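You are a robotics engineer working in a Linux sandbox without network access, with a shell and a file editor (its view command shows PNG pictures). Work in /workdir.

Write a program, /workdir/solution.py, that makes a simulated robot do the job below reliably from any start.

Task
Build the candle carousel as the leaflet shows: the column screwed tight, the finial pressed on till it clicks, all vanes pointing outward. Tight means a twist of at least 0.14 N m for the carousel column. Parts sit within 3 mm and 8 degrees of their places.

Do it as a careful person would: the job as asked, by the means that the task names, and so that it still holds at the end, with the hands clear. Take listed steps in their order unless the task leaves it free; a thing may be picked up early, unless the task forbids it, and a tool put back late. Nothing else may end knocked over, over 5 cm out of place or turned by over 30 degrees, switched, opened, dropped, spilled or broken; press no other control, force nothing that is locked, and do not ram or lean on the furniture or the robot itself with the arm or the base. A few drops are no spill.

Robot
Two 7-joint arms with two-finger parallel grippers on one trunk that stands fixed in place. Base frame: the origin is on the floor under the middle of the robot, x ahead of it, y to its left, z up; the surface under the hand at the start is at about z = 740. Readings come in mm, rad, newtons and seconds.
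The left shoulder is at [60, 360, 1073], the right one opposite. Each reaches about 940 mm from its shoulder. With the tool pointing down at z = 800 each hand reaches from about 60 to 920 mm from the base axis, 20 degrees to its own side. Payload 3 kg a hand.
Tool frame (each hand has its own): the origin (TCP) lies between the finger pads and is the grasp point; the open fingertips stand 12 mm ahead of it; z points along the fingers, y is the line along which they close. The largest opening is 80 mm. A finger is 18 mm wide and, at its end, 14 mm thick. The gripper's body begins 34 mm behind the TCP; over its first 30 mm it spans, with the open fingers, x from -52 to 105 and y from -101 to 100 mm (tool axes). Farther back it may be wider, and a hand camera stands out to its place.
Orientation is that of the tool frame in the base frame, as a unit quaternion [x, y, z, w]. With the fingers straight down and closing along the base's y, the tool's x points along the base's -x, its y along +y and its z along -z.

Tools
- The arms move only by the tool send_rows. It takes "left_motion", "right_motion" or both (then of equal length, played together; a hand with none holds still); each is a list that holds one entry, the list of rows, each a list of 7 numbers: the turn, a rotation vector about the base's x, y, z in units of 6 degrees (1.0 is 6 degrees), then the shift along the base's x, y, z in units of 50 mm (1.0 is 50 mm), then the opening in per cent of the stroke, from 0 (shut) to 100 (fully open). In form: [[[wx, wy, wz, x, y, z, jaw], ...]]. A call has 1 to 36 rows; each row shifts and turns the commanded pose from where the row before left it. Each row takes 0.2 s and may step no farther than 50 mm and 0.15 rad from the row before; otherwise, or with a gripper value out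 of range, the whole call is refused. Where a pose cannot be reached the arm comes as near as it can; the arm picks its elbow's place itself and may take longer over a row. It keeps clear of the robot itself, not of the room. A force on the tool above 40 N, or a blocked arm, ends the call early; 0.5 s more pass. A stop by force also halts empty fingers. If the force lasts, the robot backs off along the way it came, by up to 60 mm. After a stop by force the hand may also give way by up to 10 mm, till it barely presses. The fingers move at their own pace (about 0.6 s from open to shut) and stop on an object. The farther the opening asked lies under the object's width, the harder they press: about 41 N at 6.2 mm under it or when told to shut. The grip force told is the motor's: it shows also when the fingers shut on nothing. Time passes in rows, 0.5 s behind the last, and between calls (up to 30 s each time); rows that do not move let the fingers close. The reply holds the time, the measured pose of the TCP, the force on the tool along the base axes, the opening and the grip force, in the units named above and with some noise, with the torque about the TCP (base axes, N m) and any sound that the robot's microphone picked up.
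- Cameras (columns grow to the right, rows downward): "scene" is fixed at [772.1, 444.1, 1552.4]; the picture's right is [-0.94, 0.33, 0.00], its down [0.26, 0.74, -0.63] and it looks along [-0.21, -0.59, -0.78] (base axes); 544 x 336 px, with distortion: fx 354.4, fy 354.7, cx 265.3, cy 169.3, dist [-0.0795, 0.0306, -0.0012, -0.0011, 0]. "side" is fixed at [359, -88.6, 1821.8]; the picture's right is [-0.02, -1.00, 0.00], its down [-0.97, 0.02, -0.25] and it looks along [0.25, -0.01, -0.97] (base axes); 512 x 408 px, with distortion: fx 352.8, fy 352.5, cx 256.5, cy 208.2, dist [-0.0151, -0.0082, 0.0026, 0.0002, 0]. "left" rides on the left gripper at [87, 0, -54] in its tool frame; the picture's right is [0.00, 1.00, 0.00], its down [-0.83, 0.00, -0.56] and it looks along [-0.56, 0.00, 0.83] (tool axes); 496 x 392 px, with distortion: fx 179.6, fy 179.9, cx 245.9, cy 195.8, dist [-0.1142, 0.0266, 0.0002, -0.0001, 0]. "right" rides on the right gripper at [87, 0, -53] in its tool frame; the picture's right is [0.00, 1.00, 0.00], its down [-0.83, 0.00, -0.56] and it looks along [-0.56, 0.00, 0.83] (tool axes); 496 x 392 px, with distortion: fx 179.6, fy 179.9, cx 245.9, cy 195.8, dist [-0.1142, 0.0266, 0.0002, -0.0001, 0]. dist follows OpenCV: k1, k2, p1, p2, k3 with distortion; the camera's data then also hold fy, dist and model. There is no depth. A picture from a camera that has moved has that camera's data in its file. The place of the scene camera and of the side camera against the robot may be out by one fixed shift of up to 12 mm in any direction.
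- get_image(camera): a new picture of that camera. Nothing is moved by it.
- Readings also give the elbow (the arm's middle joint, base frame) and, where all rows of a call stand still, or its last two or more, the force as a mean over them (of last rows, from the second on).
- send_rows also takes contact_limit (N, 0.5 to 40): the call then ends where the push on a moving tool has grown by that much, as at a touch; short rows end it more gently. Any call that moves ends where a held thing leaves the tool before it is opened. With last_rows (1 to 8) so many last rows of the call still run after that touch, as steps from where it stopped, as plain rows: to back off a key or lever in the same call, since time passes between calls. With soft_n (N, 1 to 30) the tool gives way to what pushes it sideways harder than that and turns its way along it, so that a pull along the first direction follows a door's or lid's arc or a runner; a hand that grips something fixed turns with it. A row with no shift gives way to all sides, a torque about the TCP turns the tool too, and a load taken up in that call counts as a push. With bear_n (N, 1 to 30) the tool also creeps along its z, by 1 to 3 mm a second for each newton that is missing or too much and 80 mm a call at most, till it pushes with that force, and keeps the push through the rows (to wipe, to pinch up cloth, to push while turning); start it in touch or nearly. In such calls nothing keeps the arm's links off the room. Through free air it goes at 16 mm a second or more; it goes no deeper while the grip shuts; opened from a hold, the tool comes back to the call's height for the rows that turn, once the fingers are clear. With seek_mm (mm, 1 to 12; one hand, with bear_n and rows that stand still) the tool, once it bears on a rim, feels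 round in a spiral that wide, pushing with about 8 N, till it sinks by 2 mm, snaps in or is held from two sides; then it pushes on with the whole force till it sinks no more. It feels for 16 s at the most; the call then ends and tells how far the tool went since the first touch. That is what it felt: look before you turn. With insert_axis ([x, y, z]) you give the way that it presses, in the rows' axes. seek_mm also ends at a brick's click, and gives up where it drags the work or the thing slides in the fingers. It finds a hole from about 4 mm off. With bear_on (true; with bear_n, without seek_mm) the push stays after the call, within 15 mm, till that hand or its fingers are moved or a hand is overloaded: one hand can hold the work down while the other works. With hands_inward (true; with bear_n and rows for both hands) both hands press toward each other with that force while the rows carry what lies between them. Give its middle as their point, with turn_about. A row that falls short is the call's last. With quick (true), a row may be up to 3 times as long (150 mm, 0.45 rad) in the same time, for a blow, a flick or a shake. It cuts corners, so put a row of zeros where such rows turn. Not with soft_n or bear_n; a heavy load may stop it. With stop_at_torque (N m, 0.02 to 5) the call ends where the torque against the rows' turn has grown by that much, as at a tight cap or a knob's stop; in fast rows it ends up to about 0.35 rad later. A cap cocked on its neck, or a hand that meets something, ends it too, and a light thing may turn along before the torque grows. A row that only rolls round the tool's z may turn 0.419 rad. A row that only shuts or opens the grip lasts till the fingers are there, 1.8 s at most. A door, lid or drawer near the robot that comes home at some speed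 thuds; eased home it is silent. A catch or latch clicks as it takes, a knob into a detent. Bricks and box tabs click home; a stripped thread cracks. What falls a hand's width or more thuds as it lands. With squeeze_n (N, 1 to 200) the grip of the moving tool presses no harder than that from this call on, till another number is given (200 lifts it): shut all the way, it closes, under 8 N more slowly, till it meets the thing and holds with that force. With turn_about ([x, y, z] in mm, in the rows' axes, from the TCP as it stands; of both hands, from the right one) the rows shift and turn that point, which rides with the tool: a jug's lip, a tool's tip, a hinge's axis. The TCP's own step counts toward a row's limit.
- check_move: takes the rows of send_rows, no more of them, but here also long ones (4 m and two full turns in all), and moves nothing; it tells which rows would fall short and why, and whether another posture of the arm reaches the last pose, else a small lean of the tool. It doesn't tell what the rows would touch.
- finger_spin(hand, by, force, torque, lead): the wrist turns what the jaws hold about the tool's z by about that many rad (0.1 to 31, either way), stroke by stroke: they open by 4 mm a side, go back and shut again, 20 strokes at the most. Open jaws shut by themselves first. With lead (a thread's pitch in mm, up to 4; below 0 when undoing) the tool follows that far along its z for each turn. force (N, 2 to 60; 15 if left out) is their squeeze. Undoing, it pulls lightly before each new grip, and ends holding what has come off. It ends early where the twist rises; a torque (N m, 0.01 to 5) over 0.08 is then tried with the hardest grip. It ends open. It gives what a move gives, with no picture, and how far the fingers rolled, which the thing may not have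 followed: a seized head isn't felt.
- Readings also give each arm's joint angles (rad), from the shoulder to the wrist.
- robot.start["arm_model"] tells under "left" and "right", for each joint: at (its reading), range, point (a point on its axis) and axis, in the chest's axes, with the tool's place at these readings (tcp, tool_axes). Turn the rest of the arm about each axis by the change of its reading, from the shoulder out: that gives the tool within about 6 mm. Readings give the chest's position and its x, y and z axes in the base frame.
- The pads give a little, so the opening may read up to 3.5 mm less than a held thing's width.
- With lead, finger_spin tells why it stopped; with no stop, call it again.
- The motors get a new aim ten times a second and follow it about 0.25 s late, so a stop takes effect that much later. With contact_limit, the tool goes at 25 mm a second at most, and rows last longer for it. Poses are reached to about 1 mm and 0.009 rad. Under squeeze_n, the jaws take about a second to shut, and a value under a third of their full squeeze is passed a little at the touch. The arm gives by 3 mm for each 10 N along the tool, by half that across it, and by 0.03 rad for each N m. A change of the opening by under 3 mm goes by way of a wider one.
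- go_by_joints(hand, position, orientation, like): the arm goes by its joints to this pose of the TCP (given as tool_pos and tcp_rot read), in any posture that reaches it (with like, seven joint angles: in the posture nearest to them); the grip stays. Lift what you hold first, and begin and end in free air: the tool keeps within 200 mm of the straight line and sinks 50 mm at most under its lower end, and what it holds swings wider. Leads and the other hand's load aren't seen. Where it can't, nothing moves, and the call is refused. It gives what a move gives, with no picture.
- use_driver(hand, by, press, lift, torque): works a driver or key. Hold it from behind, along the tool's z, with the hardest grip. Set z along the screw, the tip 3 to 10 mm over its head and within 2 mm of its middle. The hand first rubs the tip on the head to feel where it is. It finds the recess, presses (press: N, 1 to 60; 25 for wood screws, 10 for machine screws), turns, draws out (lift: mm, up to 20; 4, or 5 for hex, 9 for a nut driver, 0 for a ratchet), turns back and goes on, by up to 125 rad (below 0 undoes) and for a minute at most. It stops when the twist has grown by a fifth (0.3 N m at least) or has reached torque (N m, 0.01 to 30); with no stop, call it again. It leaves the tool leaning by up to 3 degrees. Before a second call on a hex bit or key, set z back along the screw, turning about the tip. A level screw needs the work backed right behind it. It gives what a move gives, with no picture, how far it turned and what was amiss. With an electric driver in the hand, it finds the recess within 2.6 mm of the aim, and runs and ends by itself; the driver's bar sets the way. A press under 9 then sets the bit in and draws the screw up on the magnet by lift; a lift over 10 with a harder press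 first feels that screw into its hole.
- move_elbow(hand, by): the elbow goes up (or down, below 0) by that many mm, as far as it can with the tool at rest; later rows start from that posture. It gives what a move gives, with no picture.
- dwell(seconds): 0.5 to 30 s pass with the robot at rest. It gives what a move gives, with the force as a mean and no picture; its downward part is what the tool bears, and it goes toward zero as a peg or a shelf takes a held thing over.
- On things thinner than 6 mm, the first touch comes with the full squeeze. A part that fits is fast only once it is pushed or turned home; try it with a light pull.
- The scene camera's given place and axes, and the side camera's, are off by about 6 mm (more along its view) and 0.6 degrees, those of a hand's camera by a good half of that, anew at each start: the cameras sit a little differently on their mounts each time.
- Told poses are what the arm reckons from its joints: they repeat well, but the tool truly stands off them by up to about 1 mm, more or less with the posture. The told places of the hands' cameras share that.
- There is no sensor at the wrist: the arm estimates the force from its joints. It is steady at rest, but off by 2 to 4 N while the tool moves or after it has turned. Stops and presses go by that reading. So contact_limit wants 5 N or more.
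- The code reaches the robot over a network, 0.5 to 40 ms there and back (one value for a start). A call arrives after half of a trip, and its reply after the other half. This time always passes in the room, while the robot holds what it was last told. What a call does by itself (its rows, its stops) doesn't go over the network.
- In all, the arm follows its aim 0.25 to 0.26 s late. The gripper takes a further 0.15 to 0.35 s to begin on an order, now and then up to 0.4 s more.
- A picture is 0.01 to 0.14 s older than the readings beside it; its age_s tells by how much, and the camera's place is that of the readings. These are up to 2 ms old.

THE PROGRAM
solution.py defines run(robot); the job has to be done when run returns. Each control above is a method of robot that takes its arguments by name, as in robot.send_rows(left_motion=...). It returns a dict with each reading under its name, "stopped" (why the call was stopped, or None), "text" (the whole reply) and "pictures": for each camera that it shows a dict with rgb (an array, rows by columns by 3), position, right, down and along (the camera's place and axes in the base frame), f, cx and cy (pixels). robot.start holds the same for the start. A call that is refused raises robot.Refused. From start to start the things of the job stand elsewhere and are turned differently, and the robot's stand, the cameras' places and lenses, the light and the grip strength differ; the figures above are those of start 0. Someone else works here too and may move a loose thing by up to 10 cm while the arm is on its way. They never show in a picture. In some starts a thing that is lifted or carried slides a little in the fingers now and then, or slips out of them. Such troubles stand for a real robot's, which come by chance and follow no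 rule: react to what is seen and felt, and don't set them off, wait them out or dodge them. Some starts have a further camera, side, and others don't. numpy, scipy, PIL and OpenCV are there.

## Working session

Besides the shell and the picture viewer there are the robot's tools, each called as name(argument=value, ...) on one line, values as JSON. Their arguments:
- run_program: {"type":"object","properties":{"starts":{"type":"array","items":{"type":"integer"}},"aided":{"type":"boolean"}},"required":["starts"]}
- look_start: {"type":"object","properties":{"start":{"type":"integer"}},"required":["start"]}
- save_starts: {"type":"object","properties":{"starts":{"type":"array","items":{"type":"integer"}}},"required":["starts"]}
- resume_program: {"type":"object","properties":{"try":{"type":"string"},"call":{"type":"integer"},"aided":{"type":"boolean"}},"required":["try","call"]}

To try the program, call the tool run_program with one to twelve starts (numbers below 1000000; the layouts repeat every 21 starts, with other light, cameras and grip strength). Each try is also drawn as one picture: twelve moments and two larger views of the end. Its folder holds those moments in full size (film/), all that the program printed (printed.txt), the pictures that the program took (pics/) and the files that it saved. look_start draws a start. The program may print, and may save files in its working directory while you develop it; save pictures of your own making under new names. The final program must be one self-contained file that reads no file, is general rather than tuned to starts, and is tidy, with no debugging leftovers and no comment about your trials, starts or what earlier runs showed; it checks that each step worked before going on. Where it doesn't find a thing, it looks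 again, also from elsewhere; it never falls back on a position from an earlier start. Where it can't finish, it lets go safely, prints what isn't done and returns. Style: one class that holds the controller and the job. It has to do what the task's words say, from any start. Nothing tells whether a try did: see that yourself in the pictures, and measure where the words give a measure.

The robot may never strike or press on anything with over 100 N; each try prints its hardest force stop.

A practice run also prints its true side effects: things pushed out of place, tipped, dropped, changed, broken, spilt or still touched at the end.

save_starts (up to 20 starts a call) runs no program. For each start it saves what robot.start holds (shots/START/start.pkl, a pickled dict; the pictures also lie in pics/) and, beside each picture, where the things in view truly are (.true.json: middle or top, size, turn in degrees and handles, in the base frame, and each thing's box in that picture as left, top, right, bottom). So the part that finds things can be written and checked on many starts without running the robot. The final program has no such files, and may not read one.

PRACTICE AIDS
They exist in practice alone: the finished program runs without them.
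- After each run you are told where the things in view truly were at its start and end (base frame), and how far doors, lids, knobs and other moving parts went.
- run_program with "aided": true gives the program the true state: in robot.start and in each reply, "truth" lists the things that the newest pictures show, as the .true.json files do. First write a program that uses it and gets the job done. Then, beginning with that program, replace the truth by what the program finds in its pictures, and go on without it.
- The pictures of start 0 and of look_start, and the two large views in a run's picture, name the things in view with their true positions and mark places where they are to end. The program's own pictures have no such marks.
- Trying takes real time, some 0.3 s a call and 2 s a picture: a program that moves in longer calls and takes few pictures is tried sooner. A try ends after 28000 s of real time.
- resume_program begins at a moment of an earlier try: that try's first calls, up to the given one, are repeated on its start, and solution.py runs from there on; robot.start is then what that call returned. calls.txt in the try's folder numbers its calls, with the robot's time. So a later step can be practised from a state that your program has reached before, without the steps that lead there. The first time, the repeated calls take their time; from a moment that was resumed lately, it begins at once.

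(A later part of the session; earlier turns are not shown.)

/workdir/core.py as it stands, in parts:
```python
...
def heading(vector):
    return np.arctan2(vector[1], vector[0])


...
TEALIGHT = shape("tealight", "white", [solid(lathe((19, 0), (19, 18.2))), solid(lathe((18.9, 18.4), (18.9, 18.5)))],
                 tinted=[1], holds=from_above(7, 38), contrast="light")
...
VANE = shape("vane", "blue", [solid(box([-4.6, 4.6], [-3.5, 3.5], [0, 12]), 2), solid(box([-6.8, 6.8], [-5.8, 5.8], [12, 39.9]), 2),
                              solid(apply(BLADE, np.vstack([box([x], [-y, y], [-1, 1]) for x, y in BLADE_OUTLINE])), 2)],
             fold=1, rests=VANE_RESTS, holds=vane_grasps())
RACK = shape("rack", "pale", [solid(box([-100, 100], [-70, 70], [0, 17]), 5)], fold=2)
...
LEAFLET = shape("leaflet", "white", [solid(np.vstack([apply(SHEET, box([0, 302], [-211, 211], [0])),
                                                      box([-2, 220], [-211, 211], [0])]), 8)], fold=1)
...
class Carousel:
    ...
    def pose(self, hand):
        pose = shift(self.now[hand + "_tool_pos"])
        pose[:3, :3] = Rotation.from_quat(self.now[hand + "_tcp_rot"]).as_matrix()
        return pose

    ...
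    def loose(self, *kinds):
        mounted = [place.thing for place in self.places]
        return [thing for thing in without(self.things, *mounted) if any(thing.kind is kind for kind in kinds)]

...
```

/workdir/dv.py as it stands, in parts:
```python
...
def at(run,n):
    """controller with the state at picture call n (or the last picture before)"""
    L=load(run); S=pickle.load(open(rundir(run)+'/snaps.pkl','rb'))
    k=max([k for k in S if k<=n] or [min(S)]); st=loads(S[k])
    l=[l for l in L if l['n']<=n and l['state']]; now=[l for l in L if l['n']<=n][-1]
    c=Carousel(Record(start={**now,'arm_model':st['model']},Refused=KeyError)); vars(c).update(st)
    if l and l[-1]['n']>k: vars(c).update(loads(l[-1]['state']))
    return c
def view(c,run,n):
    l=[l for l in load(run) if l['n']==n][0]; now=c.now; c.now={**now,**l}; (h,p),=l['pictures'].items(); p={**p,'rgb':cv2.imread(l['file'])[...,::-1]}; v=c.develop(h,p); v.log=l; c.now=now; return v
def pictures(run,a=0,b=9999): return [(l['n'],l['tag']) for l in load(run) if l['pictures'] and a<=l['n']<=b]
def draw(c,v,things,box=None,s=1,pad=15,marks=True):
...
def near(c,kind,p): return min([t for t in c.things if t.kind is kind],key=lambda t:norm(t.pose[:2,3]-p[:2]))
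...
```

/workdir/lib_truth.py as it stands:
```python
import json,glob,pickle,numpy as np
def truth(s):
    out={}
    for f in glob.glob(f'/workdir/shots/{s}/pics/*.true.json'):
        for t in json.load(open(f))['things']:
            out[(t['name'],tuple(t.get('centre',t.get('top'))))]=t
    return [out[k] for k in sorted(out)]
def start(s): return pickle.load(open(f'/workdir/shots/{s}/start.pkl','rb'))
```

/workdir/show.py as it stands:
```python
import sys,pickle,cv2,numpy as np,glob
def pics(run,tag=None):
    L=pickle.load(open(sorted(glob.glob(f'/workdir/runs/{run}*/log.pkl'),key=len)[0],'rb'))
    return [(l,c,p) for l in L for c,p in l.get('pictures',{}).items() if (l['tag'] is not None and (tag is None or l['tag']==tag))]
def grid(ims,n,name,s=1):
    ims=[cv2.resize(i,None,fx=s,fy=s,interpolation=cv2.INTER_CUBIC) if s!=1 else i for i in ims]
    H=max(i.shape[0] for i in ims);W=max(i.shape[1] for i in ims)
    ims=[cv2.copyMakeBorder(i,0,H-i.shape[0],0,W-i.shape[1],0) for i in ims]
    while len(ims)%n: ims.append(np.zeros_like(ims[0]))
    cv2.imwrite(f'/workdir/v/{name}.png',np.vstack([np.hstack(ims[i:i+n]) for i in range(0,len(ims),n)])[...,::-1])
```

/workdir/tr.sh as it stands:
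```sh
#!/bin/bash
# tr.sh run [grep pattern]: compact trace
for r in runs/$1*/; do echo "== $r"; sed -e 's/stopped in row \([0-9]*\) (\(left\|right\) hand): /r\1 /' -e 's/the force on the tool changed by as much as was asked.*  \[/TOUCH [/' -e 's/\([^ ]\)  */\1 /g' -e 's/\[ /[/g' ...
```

run_program(starts=[0,1,2,4,5,6,7,8,11,12,13,15], aided=true)

```text
start 0: the program ran to its end; ended at 1242 s after 935 calls; force stops 0; side effects: none; picture: runs/021_start0/film.png
truly, at the start (base frame, mm): carousel base middle [587.0, -150.0, 758.0], turned -90.0 degrees; tealight holder middle [584.0, 177.0, 746.0], turned -104.0 degrees; tall tealight middle [466.0, 112.0, 749.0], turned -79.0 degrees; tealight holder middle [728.0, 150.0, 746.0], turned -91.0 degrees; tall tealight middle [447.0, -75.0, 749.0], turned -30.0 degrees; tealight holder middle [543.0, -10.0, 746.0], turned -67.0 degrees; tall tealight middle [371.0, -49.0, 749.0], turned -135.0 degrees; vane hub middle [535.0, -353.0, 762.0], turned -155.0 degrees; blue vane middle [644.0, -344.0, 765.0], turned -94.0 degrees; blue vane middle [716.0, -209.0, 751.0], turned 69.0 degrees; blue vane middle [688.0, 0.0, 751.0], turned -19.0 degrees; blue vane middle [658.0, -487.0, 769.0], turned 98.0 degrees; blue vane middle [435.0, -218.0, 751.0], turned 75.0 degrees; blue vane middle [793.0, -457.0, 751.0], turned -150.0 degrees; carousel column middle [489.0, -501.0, 811.0], turned -19.0 degrees; red finial middle [614.0, -530.0, 758.0], turned 167.0 degrees
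truly, at the end (base frame, mm): carousel base middle [585.0, -151.0, 758.0], turned -91.0 degrees; tealight holder middle [556.0, -100.0, 766.0], turned -95.0 degrees; tall tealight middle [555.0, -201.0, 772.0], turned -81.0 degrees; tealight holder middle [555.0, -201.0, 766.0], turned -90.0 degrees; tall tealight middle [643.0, -152.0, 772.0], turned -29.0 degrees; tealight holder middle [643.0, -152.0, 766.0], turned 4.0 degrees; tall tealight middle [557.0, -100.0, 772.0], turned -143.0 degrees; vane hub middle [585.0, -151.0, 903.0], turned -89.0 degrees; blue vane middle [530.0, -120.0, 902.0], turned 151.0 degrees; blue vane middle [586.0, -214.0, 902.0], turned -89.0 degrees; blue vane middle [584.0, -88.0, 902.0], turned 91.0 degrees; blue vane middle [641.0, -181.0, 902.0], turned -29.0 degrees; blue vane middle [531.0, -183.0, 902.0], turned -149.0 degrees; blue vane middle [639.0, -118.0, 902.0], turned 31.0 degrees; carousel column middle [585.0, -151.0, 835.0], turned -26.0 degrees; red finial middle [585.0, -151.0, 936.0], turned -139.0 degrees
Setback: no hand gets at the vane.
Setback: no hand gets at the vane.
Setback: no hand gets at the vane.
Setback: the holder slipped out.
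Setback: the hub slipped out.
The carousel is built.

start 1: the program ran to its end; ended at 633 s after 428 calls; force stops 0; side effects: none; picture: runs/021_start1/film.png
truly, at the start (base frame, mm): carousel base middle [637.0, -150.0, 758.0], turned -90.0 degrees; tealight holder middle [598.0, 0.0, 746.0], turned -124.0 degrees; tall tealight middle [552.0, 130.0, 749.0], turned 86.0 degrees; tealight holder middle [472.0, 63.0, 746.0], turned 93.0 degrees; tall tealight middle [759.0, 16.0, 749.0], turned -71.0 degrees; tealight holder middle [687.0, 88.0, 746.0], turned -15.0 degrees; tall tealight middle [758.0, 158.0, 749.0], turned -46.0 degrees; vane hub middle [398.0, -229.0, 762.0], turned -73.0 degrees; blue vane middle [774.0, -543.0, 751.0], turned 40.0 degrees; blue vane middle [771.0, -257.0, 751.0], turned 178.0 degrees; blue vane middle [774.0, -192.0, 751.0], turned 39.0 degrees; blue vane middle [664.0, -546.0, 751.0], turned 113.0 degrees; blue vane middle [536.0, -304.0, 751.0], turned 150.0 degrees; blue vane middle [610.0, -430.0, 751.0], turned 106.0 degrees; carousel column middle [485.0, -523.0, 811.0], turned -116.0 degrees; red finial middle [597.0, -581.0, 758.0], turned -80.0 degrees
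truly, at the end (base frame, mm): carousel base middle [636.0, -151.0, 758.0], turned -92.0 degrees; tealight holder middle [695.0, -152.0, 766.0], turned 171.0 degrees; tall tealight middle [609.0, -99.0, 772.0], turned 87.0 degrees; tealight holder middle [605.0, -199.0, 766.0], turned 97.0 degrees; tall tealight middle [694.0, -152.0, 772.0], turned -76.0 degrees; tealight holder middle [609.0, -99.0, 766.0], turned -12.0 degrees; tall tealight middle [605.0, -198.0, 772.0], turned -61.0 degrees; vane hub middle [636.0, -150.0, 903.0], turned -91.0 degrees; blue vane middle [774.0, -543.0, 751.0], turned 40.0 degrees; blue vane middle [771.0, -257.0, 751.0], turned 178.0 degrees; blue vane middle [774.0, -192.0, 751.0], turned 39.0 degrees; blue vane middle [664.0, -546.0, 751.0], turned 113.0 degrees; blue vane middle [536.0, -304.0, 751.0], turned 150.0 degrees; blue vane middle [610.0, -430.0, 751.0], turned 106.0 degrees; carousel column middle [636.0, -151.0, 835.0], turned -109.0 degrees; red finial middle [637.0, -150.0, 936.0], turned -78.0 degrees
Setback: no hand gets at the vane.
Setback: no hand gets at the vane.
Setback: no hand gets at the vane.
Setback: no hand gets at the vane.
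Setback: no hand gets at the vane.
Setback: no hand gets at the vane.
Setback: no hand gets at the vane.
Setback: no hand gets at the vane.
Setback: no hand gets at the vane.
Setback: no hand gets at the vane.
Not done: vane, vane, vane, vane, vane, vane.

start 2: the program ran to its end; ended at 1161 s after 871 calls; force stops 0; side effects: none; picture: runs/021_start2/film.png
truly, at the start (base frame, mm): carousel base middle [654.0, -204.0, 758.0], turned -88.0 degrees; tealight holder middle [580.0, -21.0, 746.0], turned 99.0 degrees; tall tealight middle [822.0, -115.0, 749.0], turned -91.0 degrees; tealight holder middle [809.0, -276.0, 746.0], turned -69.0 degrees; tall tealight middle [728.0, 141.0, 749.0], turned 107.0 degrees; tealight holder middle [491.0, 71.0, 746.0], turned -59.0 degrees; tall tealight middle [736.0, -47.0, 749.0], turned -56.0 degrees; vane hub middle [540.0, -434.0, 762.0], turned -75.0 degrees; blue vane middle [559.0, -531.0, 751.0], turned -2.0 degrees; blue vane middle [482.0, -265.0, 751.0], turned -148.0 degrees; blue vane middle [816.0, -382.0, 765.0], turned -90.0 degrees; blue vane middle [832.0, -617.0, 751.0], turned -69.0 degrees; blue vane middle [900.0, -456.0, 751.0], turned -12.0 degrees; blue vane middle [671.0, -514.0, 751.0], turned 80.0 degrees; carousel column middle [457.0, -524.0, 811.0], turned 99.0 degrees; red finial middle [660.0, -360.0, 758.0], turned -66.0 degrees
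truly, at the end (base frame, mm): carousel base middle [653.0, -205.0, 758.0], turned -88.0 degrees; tealight holder middle [622.0, -156.0, 766.0], turned 108.0 degrees; tall tealight middle [621.0, -157.0, 772.0], turned -84.0 degrees; tealight holder middle [711.0, -203.0, 766.0], turned -67.0 degrees; tall tealight middle [627.0, -257.0, 772.0], turned -17.0 degrees; tealight holder middle [627.0, -257.0, 766.0], turned -62.0 degrees; tall tealight middle [712.0, -202.0, 772.0], turned -63.0 degrees; vane hub middle [654.0, -206.0, 903.0], turned -28.0 degrees; blue vane middle [651.0, -143.0, 902.0], turned 92.0 degrees; blue vane middle [656.0, -269.0, 901.0], turned -88.0 degrees; blue vane middle [600.0, -239.0, 902.0], turned -148.0 degrees; blue vane middle [598.0, -177.0, 902.0], turned 152.0 degrees; blue vane middle [709.0, -235.0, 901.0], turned -28.0 degrees; blue vane middle [707.0, -172.0, 902.0], turned 32.0 degrees; carousel column middle [653.0, -205.0, 835.0], turned 90.0 degrees; red finial middle [654.0, -206.0, 936.0], turned 1.0 degrees
Setback: no hand gets at the vane.
Setback: no hand gets at the vane.
Setback: no hand gets at the vane.
Setback: the tealight isn't where it was.
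Setback: the vane sits awkwardly in the fingers.
Setback: the vane had to be laid elsewhere first.
The carousel is built.

start 4: the program ran to its end; ended at 312 s after 168 calls; force stops 0; side effects: none; picture: runs/021_start4/film.png
truly, at the start (base frame, mm): carousel base middle [687.0, -200.0, 758.0], turned -90.0 degrees; tealight holder middle [528.0, -136.0, 746.0], turned 155.0 degrees; tall tealight middle [818.0, -116.0, 749.0], turned -19.0 degrees; tealight holder middle [494.0, -228.0, 746.0], turned 31.0 degrees; tall tealight middle [716.0, -32.0, 749.0], turned 9.0 degrees; tealight holder middle [597.0, 35.0, 746.0], turned -138.0 degrees; tall tealight middle [737.0, 98.0, 749.0], turned -97.0 degrees; vane hub middle [627.0, -365.0, 762.0], turned -89.0 degrees; blue vane middle [804.0, -635.0, 751.0], turned -102.0 degrees; blue vane middle [828.0, -336.0, 751.0], turned -32.0 degrees; blue vane middle [928.0, -472.0, 751.0], turned -22.0 degrees; blue vane middle [429.0, -525.0, 751.0], turned 146.0 degrees; blue vane middle [536.0, -666.0, 751.0], turned -179.0 degrees; blue vane middle [814.0, -499.0, 765.0], turned -88.0 degrees; carousel column middle [533.0, -347.0, 811.0], turned -30.0 degrees; red finial middle [472.0, -366.0, 758.0], turned -54.0 degrees
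truly, at the end (base frame, mm): carousel base middle [687.0, -200.0, 758.0], turned -90.0 degrees; tealight holder middle [745.0, -199.0, 766.0], turned 128.0 degrees; tall tealight middle [818.0, -116.0, 749.0], turned -19.0 degrees; tealight holder middle [657.0, -150.0, 766.0], turned 40.0 degrees; tall tealight middle [716.0, -32.0, 749.0], turned 9.0 degrees; tealight holder middle [658.0, -250.0, 766.0], turned -135.0 degrees; tall tealight middle [737.0, 98.0, 749.0], turned -97.0 degrees; vane hub middle [627.0, -365.0, 762.0], turned -89.0 degrees; blue vane middle [380.0, -140.0, 751.0], turned -120.0 degrees; blue vane middle [828.0, -336.0, 751.0], turned -32.0 degrees; blue vane middle [928.0, -472.0, 751.0], turned -22.0 degrees; blue vane middle [429.0, -525.0, 751.0], turned 146.0 degrees; blue vane middle [536.0, -666.0, 751.0], turned -179.0 degrees; blue vane middle [814.0, -499.0, 765.0], turned -88.0 degrees; carousel column middle [533.0, -347.0, 811.0], turned -30.0 degrees; red finial middle [472.0, -366.0, 758.0], turned -54.0 degrees
Setback: no hand gets at the tealight.
Setback: no hand gets at the tealight.
Setback: no hand gets at the tealight.
Setback: no hand gets at the tealight.
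Setback: no hand gets at the tealight.
Setback: no hand gets at the tealight.
Setback: no hand gets at the tealight.
Setback: no hand gets at the tealight.
Setback: no hand gets at the tealight.
Setback: no hand gets at the tealight.
Not done: tealight, tealight, tealight, column, hub, finial, vane, vane, vane, vane, vane, vane, tightening.

start 5: the program ran to its end; ended at 1173 s after 937 calls; force stops 0; side effects: none; picture: runs/021_start5/film.png
truly, at the start (base frame, mm): carousel base middle [640.0, -269.0, 758.0], turned -91.0 degrees; tealight holder middle [783.0, -128.0, 746.0], turned 114.0 degrees; tall tealight middle [766.0, 22.0, 749.0], turned -90.0 degrees; tealight holder middle [629.0, -63.0, 746.0], turned -68.0 degrees; tall tealight middle [442.0, -227.0, 749.0], turned -108.0 degrees; tealight holder middle [710.0, -96.0, 746.0], turned 172.0 degrees; tall tealight middle [607.0, 55.0, 749.0], turned 47.0 degrees; vane hub middle [520.0, -88.0, 762.0], turned 153.0 degrees; blue vane middle [524.0, -495.0, 751.0], turned 57.0 degrees; blue vane middle [873.0, -587.0, 751.0], turned -134.0 degrees; blue vane middle [776.0, -335.0, 751.0], turned 57.0 degrees; blue vane middle [644.0, -504.0, 766.0], turned -38.0 degrees; blue vane middle [569.0, -609.0, 751.0], turned -170.0 degrees; blue vane middle [662.0, -643.0, 751.0], turned 136.0 degrees; carousel column middle [543.0, -677.0, 811.0], turned -109.0 degrees; red finial middle [531.0, -391.0, 758.0], turned -9.0 degrees
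truly, at the end (base frame, mm): carousel base middle [638.0, -269.0, 758.0], turned -94.0 degrees; tealight holder middle [613.0, -217.0, 766.0], turned 107.0 degrees; tall tealight middle [614.0, -218.0, 772.0], turned -86.0 degrees; tealight holder middle [606.0, -317.0, 766.0], turned -170.0 degrees; tall tealight middle [697.0, -272.0, 772.0], turned -116.0 degrees; tealight holder middle [697.0, -272.0, 766.0], turned 161.0 degrees; tall tealight middle [607.0, -317.0, 772.0], turned 44.0 degrees; vane hub middle [639.0, -269.0, 903.0], turned -93.0 degrees; blue vane middle [691.0, -304.0, 900.0], turned -33.0 degrees; blue vane middle [873.0, -587.0, 751.0], turned -134.0 degrees; blue vane middle [695.0, -241.0, 900.0], turned 27.0 degrees; blue vane middle [635.0, -332.0, 902.0], turned -93.0 degrees; blue vane middle [643.0, -206.0, 902.0], turned 86.0 degrees; blue vane middle [662.0, -643.0, 751.0], turned 136.0 degrees; carousel column middle [638.0, -269.0, 835.0], turned -112.0 degrees; red finial middle [640.0, -269.0, 936.0], turned 104.0 degrees
Setback: no hand gets at the vane.
Setback: no hand gets at the vane.
Setback: no hand gets at the vane.
Setback: the holder isn't where it was.
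Setback: the holder slipped out.
Setback: the holder isn't where it was.
Setback: the fingers don't get round the holder.
Setback: the vane doesn't go into its place.
Setback: no hand gets at the vane.
Setback: no hand gets at the vane.
Not done: vane, vane.

start 6: the program ran to its end; ended at 1320 s after 1033 calls; force stops 0; side effects: none; picture: runs/021_start6/film.png
truly, at the start (base frame, mm): carousel base middle [574.0, -138.0, 758.0], turned 175.0 degrees; tealight holder middle [582.0, 124.0, 746.0], turned -128.0 degrees; tall tealight middle [744.0, 212.0, 749.0], turned 127.0 degrees; tealight holder middle [485.0, 17.0, 746.0], turned -165.0 degrees; tall tealight middle [749.0, 20.0, 749.0], turned 76.0 degrees; tealight holder middle [601.0, 22.0, 746.0], turned -80.0 degrees; tall tealight middle [580.0, 203.0, 749.0], turned -2.0 degrees; vane hub middle [488.0, -298.0, 762.0], turned -2.0 degrees; blue vane middle [716.0, -523.0, 761.0], turned 97.0 degrees; blue vane middle [720.0, -246.0, 751.0], turned 142.0 degrees; blue vane middle [767.0, -69.0, 751.0], turned -74.0 degrees; blue vane middle [554.0, -416.0, 751.0], turned 152.0 degrees; blue vane middle [779.0, -431.0, 758.0], turned 160.0 degrees; blue vane middle [567.0, -618.0, 751.0], turned 179.0 degrees; carousel column middle [623.0, -542.0, 811.0], turned -123.0 degrees; red finial middle [562.0, -490.0, 758.0], turned -160.0 degrees
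truly, at the end (base frame, mm): carousel base middle [574.0, -138.0, 758.0], turned 174.0 degrees; tealight holder middle [568.0, -195.0, 766.0], turned -130.0 degrees; tall tealight middle [568.0, -194.0, 772.0], turned 118.0 degrees; tealight holder middle [528.0, -104.0, 766.0], turned -164.0 degrees; tall tealight middle [628.0, -114.0, 772.0], turned 68.0 degrees; tealight holder middle [627.0, -113.0, 766.0], turned -124.0 degrees; tall tealight middle [528.0, -104.0, 772.0], turned -7.0 degrees; vane hub middle [574.0, -137.0, 903.0], turned 55.0 degrees; blue vane middle [601.0, -194.0, 902.0], turned -65.0 degrees; blue vane middle [637.0, -143.0, 902.0], turned -5.0 degrees; blue vane middle [547.0, -80.0, 901.0], turned 115.0 degrees; blue vane middle [610.0, -85.0, 901.0], turned 55.0 degrees; blue vane middle [511.0, -132.0, 902.0], turned 175.0 degrees; blue vane middle [538.0, -189.0, 902.0], turned -124.0 degrees; carousel column middle [574.0, -138.0, 835.0], turned -133.0 degrees; red finial middle [574.0, -137.0, 936.0], turned -91.0 degrees
Setback: the fingers don't get round the vane.
Setback: the fingers don't get round the vane.
Setback: the vane sits awkwardly in the fingers.
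The carousel is built.

start 7: the program ran to its end; ended at 1570 s after 1166 calls; force stops 0; side effects: none; picture: runs/021_start7/film.png
truly, at the start (base frame, mm): carousel base middle [632.0, -201.0, 758.0], turned -96.0 degrees; tealight holder middle [777.0, -40.0, 746.0], turned 8.0 degrees; tall tealight middle [497.0, -28.0, 749.0], turned 85.0 degrees; tealight holder middle [390.0, -99.0, 746.0], turned 127.0 degrees; tall tealight middle [629.0, 85.0, 749.0], turned 74.0 degrees; tealight holder middle [735.0, 54.0, 746.0], turned 2.0 degrees; tall tealight middle [781.0, -189.0, 749.0], turned -34.0 degrees; vane hub middle [571.0, -428.0, 762.0], turned -88.0 degrees; blue vane middle [682.0, -698.0, 751.0], turned -27.0 degrees; blue vane middle [713.0, -458.0, 765.0], turned -94.0 degrees; blue vane middle [442.0, -254.0, 751.0], turned 103.0 degrees; blue vane middle [738.0, -384.0, 749.0], turned 168.0 degrees; blue vane middle [366.0, -377.0, 751.0], turned 130.0 degrees; blue vane middle [869.0, -537.0, 751.0], turned 39.0 degrees; carousel column middle [361.0, -468.0, 811.0], turned 141.0 degrees; red finial middle [605.0, -569.0, 758.0], turned -96.0 degrees
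truly, at the end (base frame, mm): carousel base middle [631.0, -201.0, 758.0], turned -96.0 degrees; tealight holder middle [598.0, -247.0, 766.0], turned 1.0 degrees; tall tealight middle [689.0, -206.0, 772.0], turned 88.0 degrees; tealight holder middle [689.0, -206.0, 766.0], turned 126.0 degrees; tall tealight middle [609.0, -148.0, 772.0], turned 69.0 degrees; tealight holder middle [608.0, -148.0, 766.0], turned -4.0 degrees; tall tealight middle [598.0, -248.0, 772.0], turned -42.0 degrees; vane hub middle [631.0, -201.0, 903.0], turned -35.0 degrees; blue vane middle [580.0, -164.0, 902.0], turned 145.0 degrees; blue vane middle [626.0, -263.0, 902.0], turned -95.0 degrees; blue vane middle [574.0, -227.0, 902.0], turned -155.0 degrees; blue vane middle [689.0, -174.0, 902.0], turned 25.0 degrees; blue vane middle [683.0, -237.0, 902.0], turned -35.0 degrees; blue vane middle [637.0, -138.0, 902.0], turned 85.0 degrees; carousel column middle [631.0, -201.0, 835.0], turned 132.0 degrees; red finial middle [631.0, -201.0, 936.0], turned -32.0 degrees
Setback: the column had to be laid elsewhere first.
Setback: the left hand has no clear way.
Setback: the left hand has no clear way.
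Setback: the left hand has no clear way.
Setback: the left hand has no clear way.
Setback: the left hand has no clear way.
Setback: the left hand has no clear way.
Setback: the left hand has no clear way.
The carousel is built.

start 8: the program ran to its end; ended at 1127 s after 832 calls; force stops 0; side effects: none; picture: runs/021_start8/film.png
truly, at the start (base frame, mm): carousel base middle [774.0, -52.0, 758.0], turned 176.0 degrees; tealight holder middle [530.0, 15.0, 746.0], turned 20.0 degrees; tall tealight middle [636.0, 45.0, 749.0], turned -180.0 degrees; tealight holder middle [830.0, 92.0, 746.0], turned -179.0 degrees; tall tealight middle [529.0, 191.0, 749.0], turned -67.0 degrees; tealight holder middle [506.0, -130.0, 746.0], turned -111.0 degrees; tall tealight middle [688.0, 192.0, 749.0], turned 147.0 degrees; vane hub middle [619.0, -285.0, 762.0], turned -87.0 degrees; blue vane middle [623.0, -399.0, 751.0], turned -138.0 degrees; blue vane middle [653.0, -166.0, 751.0], turned -95.0 degrees; blue vane middle [697.0, -585.0, 751.0], turned 66.0 degrees; blue vane middle [925.0, -497.0, 751.0], turned -52.0 degrees; blue vane middle [813.0, -475.0, 757.0], turned 46.0 degrees; blue vane middle [628.0, -565.0, 751.0], turned -92.0 degrees; carousel column middle [430.0, -222.0, 811.0], turned -171.0 degrees; red finial middle [499.0, -364.0, 758.0], turned -176.0 degrees
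truly, at the end (base frame, mm): carousel base middle [772.0, -51.0, 758.0], turned 172.0 degrees; tealight holder middle [825.0, -28.0, 766.0], turned 3.0 degrees; tall tealight middle [764.0, -108.0, 772.0], turned 167.0 degrees; tealight holder middle [764.0, -108.0, 766.0], turned -147.0 degrees; tall tealight middle [725.0, -16.0, 772.0], turned -74.0 degrees; tealight holder middle [725.0, -15.0, 766.0], turned -101.0 degrees; tall tealight middle [825.0, -28.0, 772.0], turned 114.0 degrees; vane hub middle [772.0, -51.0, 903.0], turned 112.0 degrees; blue vane middle [834.0, -60.0, 901.0], turned -8.0 degrees; blue vane middle [748.0, 7.0, 901.0], turned 112.0 degrees; blue vane middle [697.0, -585.0, 751.0], turned 66.0 degrees; blue vane middle [811.0, -2.0, 901.0], turned 52.0 degrees; blue vane middle [832.0, -492.0, 764.0], turned 39.0 degrees; blue vane middle [628.0, -565.0, 751.0], turned -92.0 degrees; carousel column middle [772.0, -51.0, 835.0], turned -170.0 degrees; red finial middle [772.0, -51.0, 936.0], turned 8.0 degrees
Setback: the right hand has no clear way.
Setback: the right hand has no clear way.
Setback: the right hand has no clear way.
Setback: the vane slipped out.
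Setback: the left hand has no clear way.
Setback: the left hand has no clear way.
Setback: the left hand has no clear way.
Setback: the grip on the vane is 12 mm wide.
Setback: no hand gets at the vane.
Setback: no hand gets at the vane.
Not done: vane, vane, vane.

start 11: the program ran to its end; ended at 1207 s after 911 calls; force stops 0; side effects: none; picture: runs/021_start11/film.png
truly, at the start (base frame, mm): carousel base middle [594.0, -188.0, 758.0], turned -94.0 degrees; tealight holder middle [605.0, 16.0, 746.0], turned -27.0 degrees; tall tealight middle [731.0, -109.0, 749.0], turned -170.0 degrees; tealight holder middle [372.0, 46.0, 746.0], turned 170.0 degrees; tall tealight middle [374.0, -110.0, 749.0], turned 125.0 degrees; tealight holder middle [651.0, 99.0, 746.0], turned 22.0 degrees; tall tealight middle [510.0, -10.0, 749.0], turned 103.0 degrees; vane hub middle [521.0, -408.0, 762.0], turned -104.0 degrees; blue vane middle [404.0, -493.0, 751.0], turned -119.0 degrees; blue vane middle [753.0, -242.0, 751.0], turned -74.0 degrees; blue vane middle [466.0, -579.0, 751.0], turned -108.0 degrees; blue vane middle [402.0, -311.0, 751.0], turned -105.0 degrees; blue vane middle [747.0, -329.0, 757.0], turned 101.0 degrees; blue vane middle [606.0, -558.0, 761.0], turned 41.0 degrees; carousel column middle [409.0, -394.0, 811.0], turned 55.0 degrees; red finial middle [464.0, -113.0, 758.0], turned -78.0 degrees
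truly, at the end (base frame, mm): carousel base middle [593.0, -188.0, 758.0], turned -95.0 degrees; tealight holder middle [651.0, -192.0, 766.0], turned -21.0 degrees; tall tealight middle [651.0, -192.0, 772.0], turned -162.0 degrees; tealight holder middle [561.0, -235.0, 766.0], turned 160.0 degrees; tall tealight middle [561.0, -234.0, 772.0], turned 119.0 degrees; tealight holder middle [568.0, -136.0, 766.0], turned 20.0 degrees; tall tealight middle [569.0, -136.0, 772.0], turned 111.0 degrees; vane hub middle [594.0, -188.0, 903.0], turned -35.0 degrees; blue vane middle [645.0, -224.0, 902.0], turned -35.0 degrees; blue vane middle [588.0, -250.0, 902.0], turned -95.0 degrees; blue vane middle [651.0, -161.0, 902.0], turned 25.0 degrees; blue vane middle [536.0, -214.0, 902.0], turned -155.0 degrees; blue vane middle [542.0, -151.0, 902.0], turned 145.0 degrees; blue vane middle [600.0, -125.0, 902.0], turned 84.0 degrees; carousel column middle [593.0, -188.0, 835.0], turned 61.0 degrees; red finial middle [594.0, -188.0, 936.0], turned -22.0 degrees
Setback: the right hand has no clear way.
Setback: the vane had to be laid elsewhere first.
The carousel is built.

start 12: the program ran to its end; ended at 351 s after 149 calls; force stops 0; side effects: none; picture: runs/021_start12/film.png
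truly, at the start (base frame, mm): carousel base middle [652.0, -123.0, 758.0], turned -92.0 degrees; tealight holder middle [600.0, 20.0, 746.0], turned -150.0 degrees; tall tealight middle [744.0, 26.0, 749.0], turned 25.0 degrees; tealight holder middle [480.0, -110.0, 746.0], turned -16.0 degrees; tall tealight middle [816.0, -11.0, 749.0], turned 23.0 degrees; tealight holder middle [864.0, 92.0, 746.0], turned -129.0 degrees; tall tealight middle [740.0, 205.0, 749.0], turned 145.0 degrees; vane hub middle [623.0, -298.0, 762.0], turned -170.0 degrees; blue vane middle [391.0, -297.0, 751.0], turned -155.0 degrees; blue vane middle [772.0, -341.0, 765.0], turned -90.0 degrees; blue vane middle [815.0, -135.0, 751.0], turned -130.0 degrees; blue vane middle [661.0, -540.0, 751.0], turned -49.0 degrees; blue vane middle [505.0, -344.0, 751.0], turned 136.0 degrees; blue vane middle [920.0, -494.0, 751.0], turned -126.0 degrees; carousel column middle [570.0, -464.0, 811.0], turned 147.0 degrees; red finial middle [563.0, -530.0, 758.0], turned 82.0 degrees
truly, at the end (base frame, mm): carousel base middle [652.0, -123.0, 758.0], turned -92.0 degrees; tealight holder middle [711.0, -125.0, 766.0], turned -179.0 degrees; tall tealight middle [744.0, 26.0, 749.0], turned 25.0 degrees; tealight holder middle [625.0, -72.0, 766.0], turned -18.0 degrees; tall tealight middle [816.0, -11.0, 749.0], turned 23.0 degrees; tealight holder middle [864.0, 92.0, 746.0], turned -129.0 degrees; tall tealight middle [740.0, 205.0, 749.0], turned 145.0 degrees; vane hub middle [623.0, -298.0, 762.0], turned -170.0 degrees; blue vane middle [391.0, -297.0, 751.0], turned -155.0 degrees; blue vane middle [772.0, -341.0, 765.0], turned -90.0 degrees; blue vane middle [815.0, -135.0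, 751.0], turned -130.0 degrees; blue vane middle [661.0, -540.0, 751.0], turned -49.0 degrees; blue vane middle [505.0, -344.0, 751.0], turned 136.0 degrees; blue vane middle [920.0, -494.0, 751.0], turned -126.0 degrees; carousel column middle [570.0, -464.0, 811.0], turned 147.0 degrees; red finial middle [563.0, -530.0, 758.0], turned 82.0 degrees
Setback: no hand gets at the vane.
Setback: no hand gets at the vane.
Setback: no hand gets at the vane.
Setback: no hand gets at the holder.
Setback: no hand gets at the holder.
Setback: no hand gets at the holder.
Setback: no hand gets at the holder.
Setback: no hand gets at the holder.
Setback: no hand gets at the holder.
Setback: the holder isn't where it was.
Not done: holder, tealight, tealight, tealight, column, hub, finial, vane, vane, vane, vane, vane, vane, tightening.

start 13: the program ran to its end; ended at 730 s after 535 calls; force stops 0; side effects: none; picture: runs/021_start13/film.png
truly, at the start (base frame, mm): carousel base middle [575.0, -144.0, 758.0], turned -85.0 degrees; tealight holder middle [605.0, 27.0, 746.0], turned -23.0 degrees; tall tealight middle [739.0, -31.0, 749.0], turned 118.0 degrees; tealight holder middle [440.0, -252.0, 746.0], turned -89.0 degrees; tall tealight middle [817.0, 176.0, 749.0], turned 84.0 degrees; tealight holder middle [396.0, -87.0, 746.0], turned 69.0 degrees; tall tealight middle [535.0, 40.0, 749.0], turned -18.0 degrees; vane hub middle [421.0, -345.0, 762.0], turned -180.0 degrees; blue vane middle [682.0, -554.0, 751.0], turned 29.0 degrees; blue vane middle [672.0, -341.0, 765.0], turned -90.0 degrees; blue vane middle [761.0, -301.0, 751.0], turned 92.0 degrees; blue vane middle [580.0, -558.0, 751.0], turned 68.0 degrees; blue vane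 middle [820.0, -474.0, 751.0], turned -29.0 degrees; blue vane middle [604.0, -269.0, 751.0], turned -1.0 degrees; carousel column middle [503.0, -509.0, 811.0], turned -72.0 degrees; red finial middle [513.0, -354.0, 758.0], turned -52.0 degrees
truly, at the end (base frame, mm): carousel base middle [574.0, -145.0, 758.0], turned -86.0 degrees; tealight holder middle [542.0, -96.0, 766.0], turned -30.0 degrees; tall tealight middle [542.0, -97.0, 772.0], turned 125.0 degrees; tealight holder middle [631.0, -141.0, 766.0], turned -179.0 degrees; tall tealight middle [547.0, -196.0, 772.0], turned 92.0 degrees; tealight holder middle [548.0, -196.0, 766.0], turned 75.0 degrees; tall tealight middle [631.0, -140.0, 772.0], turned -26.0 degrees; vane hub middle [573.0, -145.0, 903.0], turned 96.0 degrees; blue vane middle [682.0, -554.0, 751.0], turned 29.0 degrees; blue vane middle [566.0, -82.0, 901.0], turned 97.0 degrees; blue vane middle [761.0, -301.0, 751.0], turned 92.0 degrees; blue vane middle [580.0, -558.0, 751.0], turned 68.0 degrees; blue vane middle [820.0, -474.0, 751.0], turned -29.0 degrees; blue vane middle [380.0, 80.0, 751.0], turned -1.0 degrees; carousel column middle [574.0, -145.0, 835.0], turned -64.0 degrees; red finial middle [573.0, -144.0, 936.0], turned -117.0 degrees
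Setback: no hand gets at the vane.
Setback: no hand gets at the vane.
Setback: no hand gets at the vane.
Setback: the tealight isn't where it was.
Setback: the vane had to be laid elsewhere first.
Setback: no hand gets at the vane.
Setback: no hand gets at the vane.
Setback: no hand gets at the vane.
Setback: no hand gets at the vane.
Setback: no hand gets at the vane.
Not done: vane, vane, vane, vane, vane.

start 15: the program ran to its end; ended at 531 s after 427 calls; force stops 0; side effects: carousel hub is still touched; picture: runs/021_start15/film.png
truly, at the start (base frame, mm): carousel base middle [607.0, -179.0, 758.0], turned -74.0 degrees; tealight holder middle [612.0, 166.0, 746.0], turned 167.0 degrees; tall tealight middle [476.0, 127.0, 749.0], turned -117.0 degrees; tealight holder middle [591.0, 15.0, 746.0], turned 67.0 degrees; tall tealight middle [667.0, -10.0, 749.0], turned -19.0 degrees; tealight holder middle [365.0, -89.0, 746.0], turned 122.0 degrees; tall tealight middle [724.0, 81.0, 749.0], turned -4.0 degrees; vane hub middle [335.0, -462.0, 762.0], turned -152.0 degrees; blue vane middle [667.0, -634.0, 751.0], turned -11.0 degrees; blue vane middle [398.0, -301.0, 751.0], turned 144.0 degrees; blue vane middle [531.0, -408.0, 751.0], turned 111.0 degrees; blue vane middle [600.0, -529.0, 751.0], turned 99.0 degrees; blue vane middle [541.0, -631.0, 751.0], turned 99.0 degrees; blue vane middle [753.0, -525.0, 767.0], turned 161.0 degrees; carousel column middle [471.0, -516.0, 811.0], turned -71.0 degrees; red finial middle [812.0, -466.0, 758.0], turned 156.0 degrees
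truly, at the end (base frame, mm): carousel base middle [608.0, -177.0, 758.0], turned -76.0 degrees; tealight holder middle [593.0, -233.0, 766.0], turned 172.0 degrees; tall tealight middle [593.0, -232.0, 772.0], turned -122.0 degrees; tealight holder middle [664.0, -163.0, 766.0], turned 61.0 degrees; tall tealight middle [664.0, -164.0, 772.0], turned -23.0 degrees; tealight holder middle [568.0, -136.0, 766.0], turned 113.0 degrees; tall tealight middle [568.0, -137.0, 772.0], turned -1.0 degrees; vane hub middle [553.0, -432.0, 1003.0], turned -78.0 degrees; blue vane middle [667.0, -634.0, 751.0], turned -11.0 degrees; blue vane middle [398.0, -301.0, 751.0], turned 144.0 degrees; blue vane middle [531.0, -408.0, 751.0], turned 111.0 degrees; blue vane middle [377.0, 20.0, 751.0], turned 90.0 degrees; blue vane middle [541.0, -631.0, 751.0], turned 99.0 degrees; blue vane middle [379.0, 170.0, 751.0], turned -150.0 degrees; carousel column middle [608.0, -177.0, 835.0], turned -74.0 degrees; red finial middle [812.0, -466.0, 758.0], turned 156.0 degrees
Setback: the right hand was stopped: stopped in row 1 (right hand): the held thing left the tool; the commanded pose is now the measured one.
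Setback: the right hand has no clear way.
Setback: the right hand has no clear way.
Setback: the right hand has no clear way.
Setback: the right hand has no clear way.
Setback: the right hand has no clear way.
Setback: the right hand has no clear way.
Setback: the right hand has no clear way.
Setback: the right hand has no clear way.
Setback: the right hand has no clear way.
Setback: the right hand has no clear way.
Setback: the right hand has no clear way.
Not done: hub, finial, vane, vane, vane, vane, vane, vane.
```

```bash
cd /workdir
for s in 15 7 8; do ./tr.sh 021_start$s 'SETBACK' 100 | head -3; done; ./tr.sh 021_start15 . 150 | tail -42 | cut -c1-150 | head -32
```

```text
== runs/021_start15/
 325 418 SETBACK the right hand was stopped: r1 the held thing left the tool; the commanded pose is 
 382 484 SETBACK the right hand has no clear way
== runs/021_start7/
 245 340 SETBACK the column had to be laid elsewhere first
 662 849 SETBACK the left hand has no clear way
== runs/021_start8/
  44 90 SETBACK the right hand has no clear way
  45 91 SETBACK the right hand has no clear way
 346 438 rolled 0.3 z 874.4 -0.3 F 12.6 tz 0.04 [(758.0, -73.0), (835.0, -54.0)]
 347 438 locate base 1 0.95/0.95 moved [0. -0.2 0. ] err [0.8 -0.3 -0.6] tilt 0/0
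 348 439 rolled 0.3 z 874.0 -0.4 F 11.4 tz -0.19 [(758.0, -73.0), (835.0, -70.0)]
 349 439 locate base 1 0.95/0.95 moved [0.1 0.3 -0. ] err [0.9 0. -0.6] tilt 0/0
 350 440 rolled 0.3 z 873.7 -0.3 F 10.8 tz -0.28 [(758.0, -76.0), (835.0, -73.0)]
 351 440 locate base 1 0.89/0.89 moved [0.7 1.7 0. ] err [0.6 -0.2 -0.6] tilt 0/0
 352 442 rolled 0.3 z 873.5 -0.2 F 12.5 tz -0.26 [(758.0, -76.0), (835.0, -73.0)]
 353 442 locate base 1 0.95/0.95 moved [0.7 -0.2 0. ] err [1.3 -0.5 -0.6] tilt 0/0
 354 443 rolled 0.3 z 873.0 -0.5 F 11.0 tz -0.22 [(758.0, -76.0), (835.0, -73.0)]
 355 443 locate base 1 0.97/0.97 moved [-0.5 0.2 0. ] err [0.9 -0.3 -0.6] tilt 0/0
 359 448 locate base 1 0.81/0.81 moved [-0.1 -0.1 -0. ] err [-0.3 -0.4 -0.6] tilt 0/0
 360 448 settled [-0.4 0.2 0. ]
 363 453 rolled 0.3 z 874.3 -2.2 F 8.3 tz -0.15 [(758.0, -76.0), (835.0, -73.0)]
 364 453 locate base 1 0.88/0.88 moved [-0.2 -0. 0. ] err [-0.5 -0.4 -0.6] tilt 0/0
 365 454 confirm right column
 370 457 locate base 2 0.84/0.85 moved [-0. -0.3 -0.1] err [0.5 -0.7 -0.6] tilt 0/0
 370 457 locate column 2 0.83/0.82 moved [-0.2 -0.5 -2.6] err [0.8 -0.7 -2.4] tilt 0/0
 370 457 mount hub
 370 457 take right hub[336 -462 761] ('top', 0.0, 1, 7, 0)2.3
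 374 471 locate hub 1 0.85/0.85 moved [-0.9 0.2 0. ] err [-0.2 -0.2 -0.7] tilt 0/0
 378 475 locate hub 2 0.80/0.74 moved [0. 0.2 0. ] err [-0.2 -0. -0.6] tilt 0/0
 380 479 insert right hub
 382 484 SETBACK the right hand has no clear way
 383 487 put_down right
 383 487 SETBACK the right hand has no clear way
 384 491 put_down right
 384 491 SETBACK the right hand has no clear way
 385 497 put_down right
 385 497 SETBACK the right hand has no clear way
 386 502 put_down right
 386 502 SETBACK the right hand has no clear way
 387 507 put_down right
```

```bash
cd /workdir && for s in 0 1 2 4 5 8 12 13; do ./tr.sh 021_start$s . 150 | grep -B1 "no hand gets" | grep set_aside | awk '{$1="";$2="";print}' | sort | uniq -c | sed "s/^/$s /"; done; tail -qn1 runs/021*/trace.txt
```

```text
0       2   set_aside vane[657 -487 769]
0       1   set_aside vane[657 -488 768]
1       1   set_aside holder[683 369 764]
1       1   set_aside holder[684 368 762]
1       1   set_aside holder[684 368 765]
1       2   set_aside holder[684 369 764]
1       1   set_aside holder[684 369 765]
1       1   set_aside vane[761 -300 751]
1       4   set_aside vane[761 -301 750]
1       2   set_aside vane[761 -301 751]
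1       1   set_aside vane[761 -302 751]
1       2   set_aside vane[771 -256 750]
1       1   set_aside vane[771 -256 751]
1       4   set_aside vane[774 -191 750]
1       1   set_aside vane[774 -191 751]
1       2   set_aside vane[774 -192 750]
1       1   set_aside vane[814 -135 751]
1       1   set_aside vane[815 -135 750]
1       1   set_aside vane[815 -135 751]
2       1   set_aside vane[898 -457 751]
2       2   set_aside vane[900 -457 751]
4       1   set_aside tealight[817 -116 758]
4       4   set_aside tealight[818 -116 758]
4       5   set_aside tealight[818 -117 758]
5       2   set_aside vane[873 -586 750]
5       1   set_aside vane[873 -586 751]
5       2   set_aside vane[874 -586 750]
8       2   set_aside vane[832 -492 764]
12       1   set_aside holder[683 369 764]
12       1   set_aside holder[684 368 762]
12       1   set_aside holder[684 368 765]
12       2   set_aside holder[684 369 764]
12       1   set_aside holder[684 369 765]
12       1   set_aside vane[814 -135 751]
12       1   set_aside vane[815 -135 750]
12       1   set_aside vane[815 -135 751]
13       1   set_aside vane[761 -300 751]
13       4   set_aside vane[761 -301 750]
13       2   set_aside vane[761 -301 751]
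13       1   set_aside vane[761 -302 751]
 934 1242 end, wall 1840
 428  633 end, wall 1060
 901 1207 end, wall 1844
 149  351 end, wall 620
 535  730 end, wall 1200
 394  526 end, wall 889
 871 1161 end, wall 1757
 168  312 end, wall 581
 937 1173 end, wall 1798
1033 1320 end, wall 1938
1145 1570 end, wall 2303
 813 1127 end, wall 1701
```

```bash
cd /workdir && sed -i 's|for r in runs/$1\*/; do|for r in $(ls -d runs/$1/ 2>/dev/null \|\| ls -d runs/$1*/); do|' tr.sh && cat > a.py <<'E'
from dv import *
ims=[]
for r,p,kind in (('021_start1',(771,-257),VANE),('021_start13',(761,-301),VANE),('021_start4',(818,-116),TEALIGHT),('021_start12',(815,-135),VANE),('021_start5',(873,-586),VANE),('021_start8',(832,-492),VANE)):
    P=pictures(r); n=P[-1][0] if r!='021_start12' else [n for n,t in P if 'make_room' in t][-1]
    c=at(r,n); v=view(c,r,n); t=near(c,kind,np.array(p)); lf=c.loose(LEAFLET)[0]
    print(r,n,lf.pose[:3,3],np.degrees(heading(lf.pose[:3,0])),c.loose(RACK)[0].pose[:3,3],t.pose[:3,3],np.degrees(heading(t.pose[:3,0])))
    ims.append(draw(c,v,[t,lf]+c.loose(RACK)))
grid(ims,3,'a')
E
python3 a.py
```

```text
021_start1 427 [ 832.83 -162.41  740.  ] 1.9563248254806782 [ 723.05 -384.19  739.95] [ 763.   -225.91  746.31] 38.851799114664544
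021_start13 534 [ 774.24 -151.13  740.  ] -0.9476975345976542 [ 671.78 -385.88  740.07] [ 781.97 -330.46  746.08] 91.11964422690325
021_start4 167 [ 761.28 -335.01  740.  ] 6.6555340770727796 [ 761.27 -445.27  740.02] [ 818.42 -116.67  739.99] -61.10461387820072
021_start12 24 [854.4 -44.6 740. ] 6.528856378710608 [ 771.74 -385.43  740.21] [818.63 -98.97 746.43] -129.70597967659154
021_start5 936 [ 822.74 -248.03  740.  ] -0.5188338562522721 [ 722.5  -484.84  740.01] [ 880.28 -550.86  745.61] -133.95892289905123
021_start8 812 [ 899.38 -154.13  740.  ] 8.495357577482363 [ 772.25 -385.69  740.17] [ 799.13 -492.96  748.49] 38.76378417576157
```

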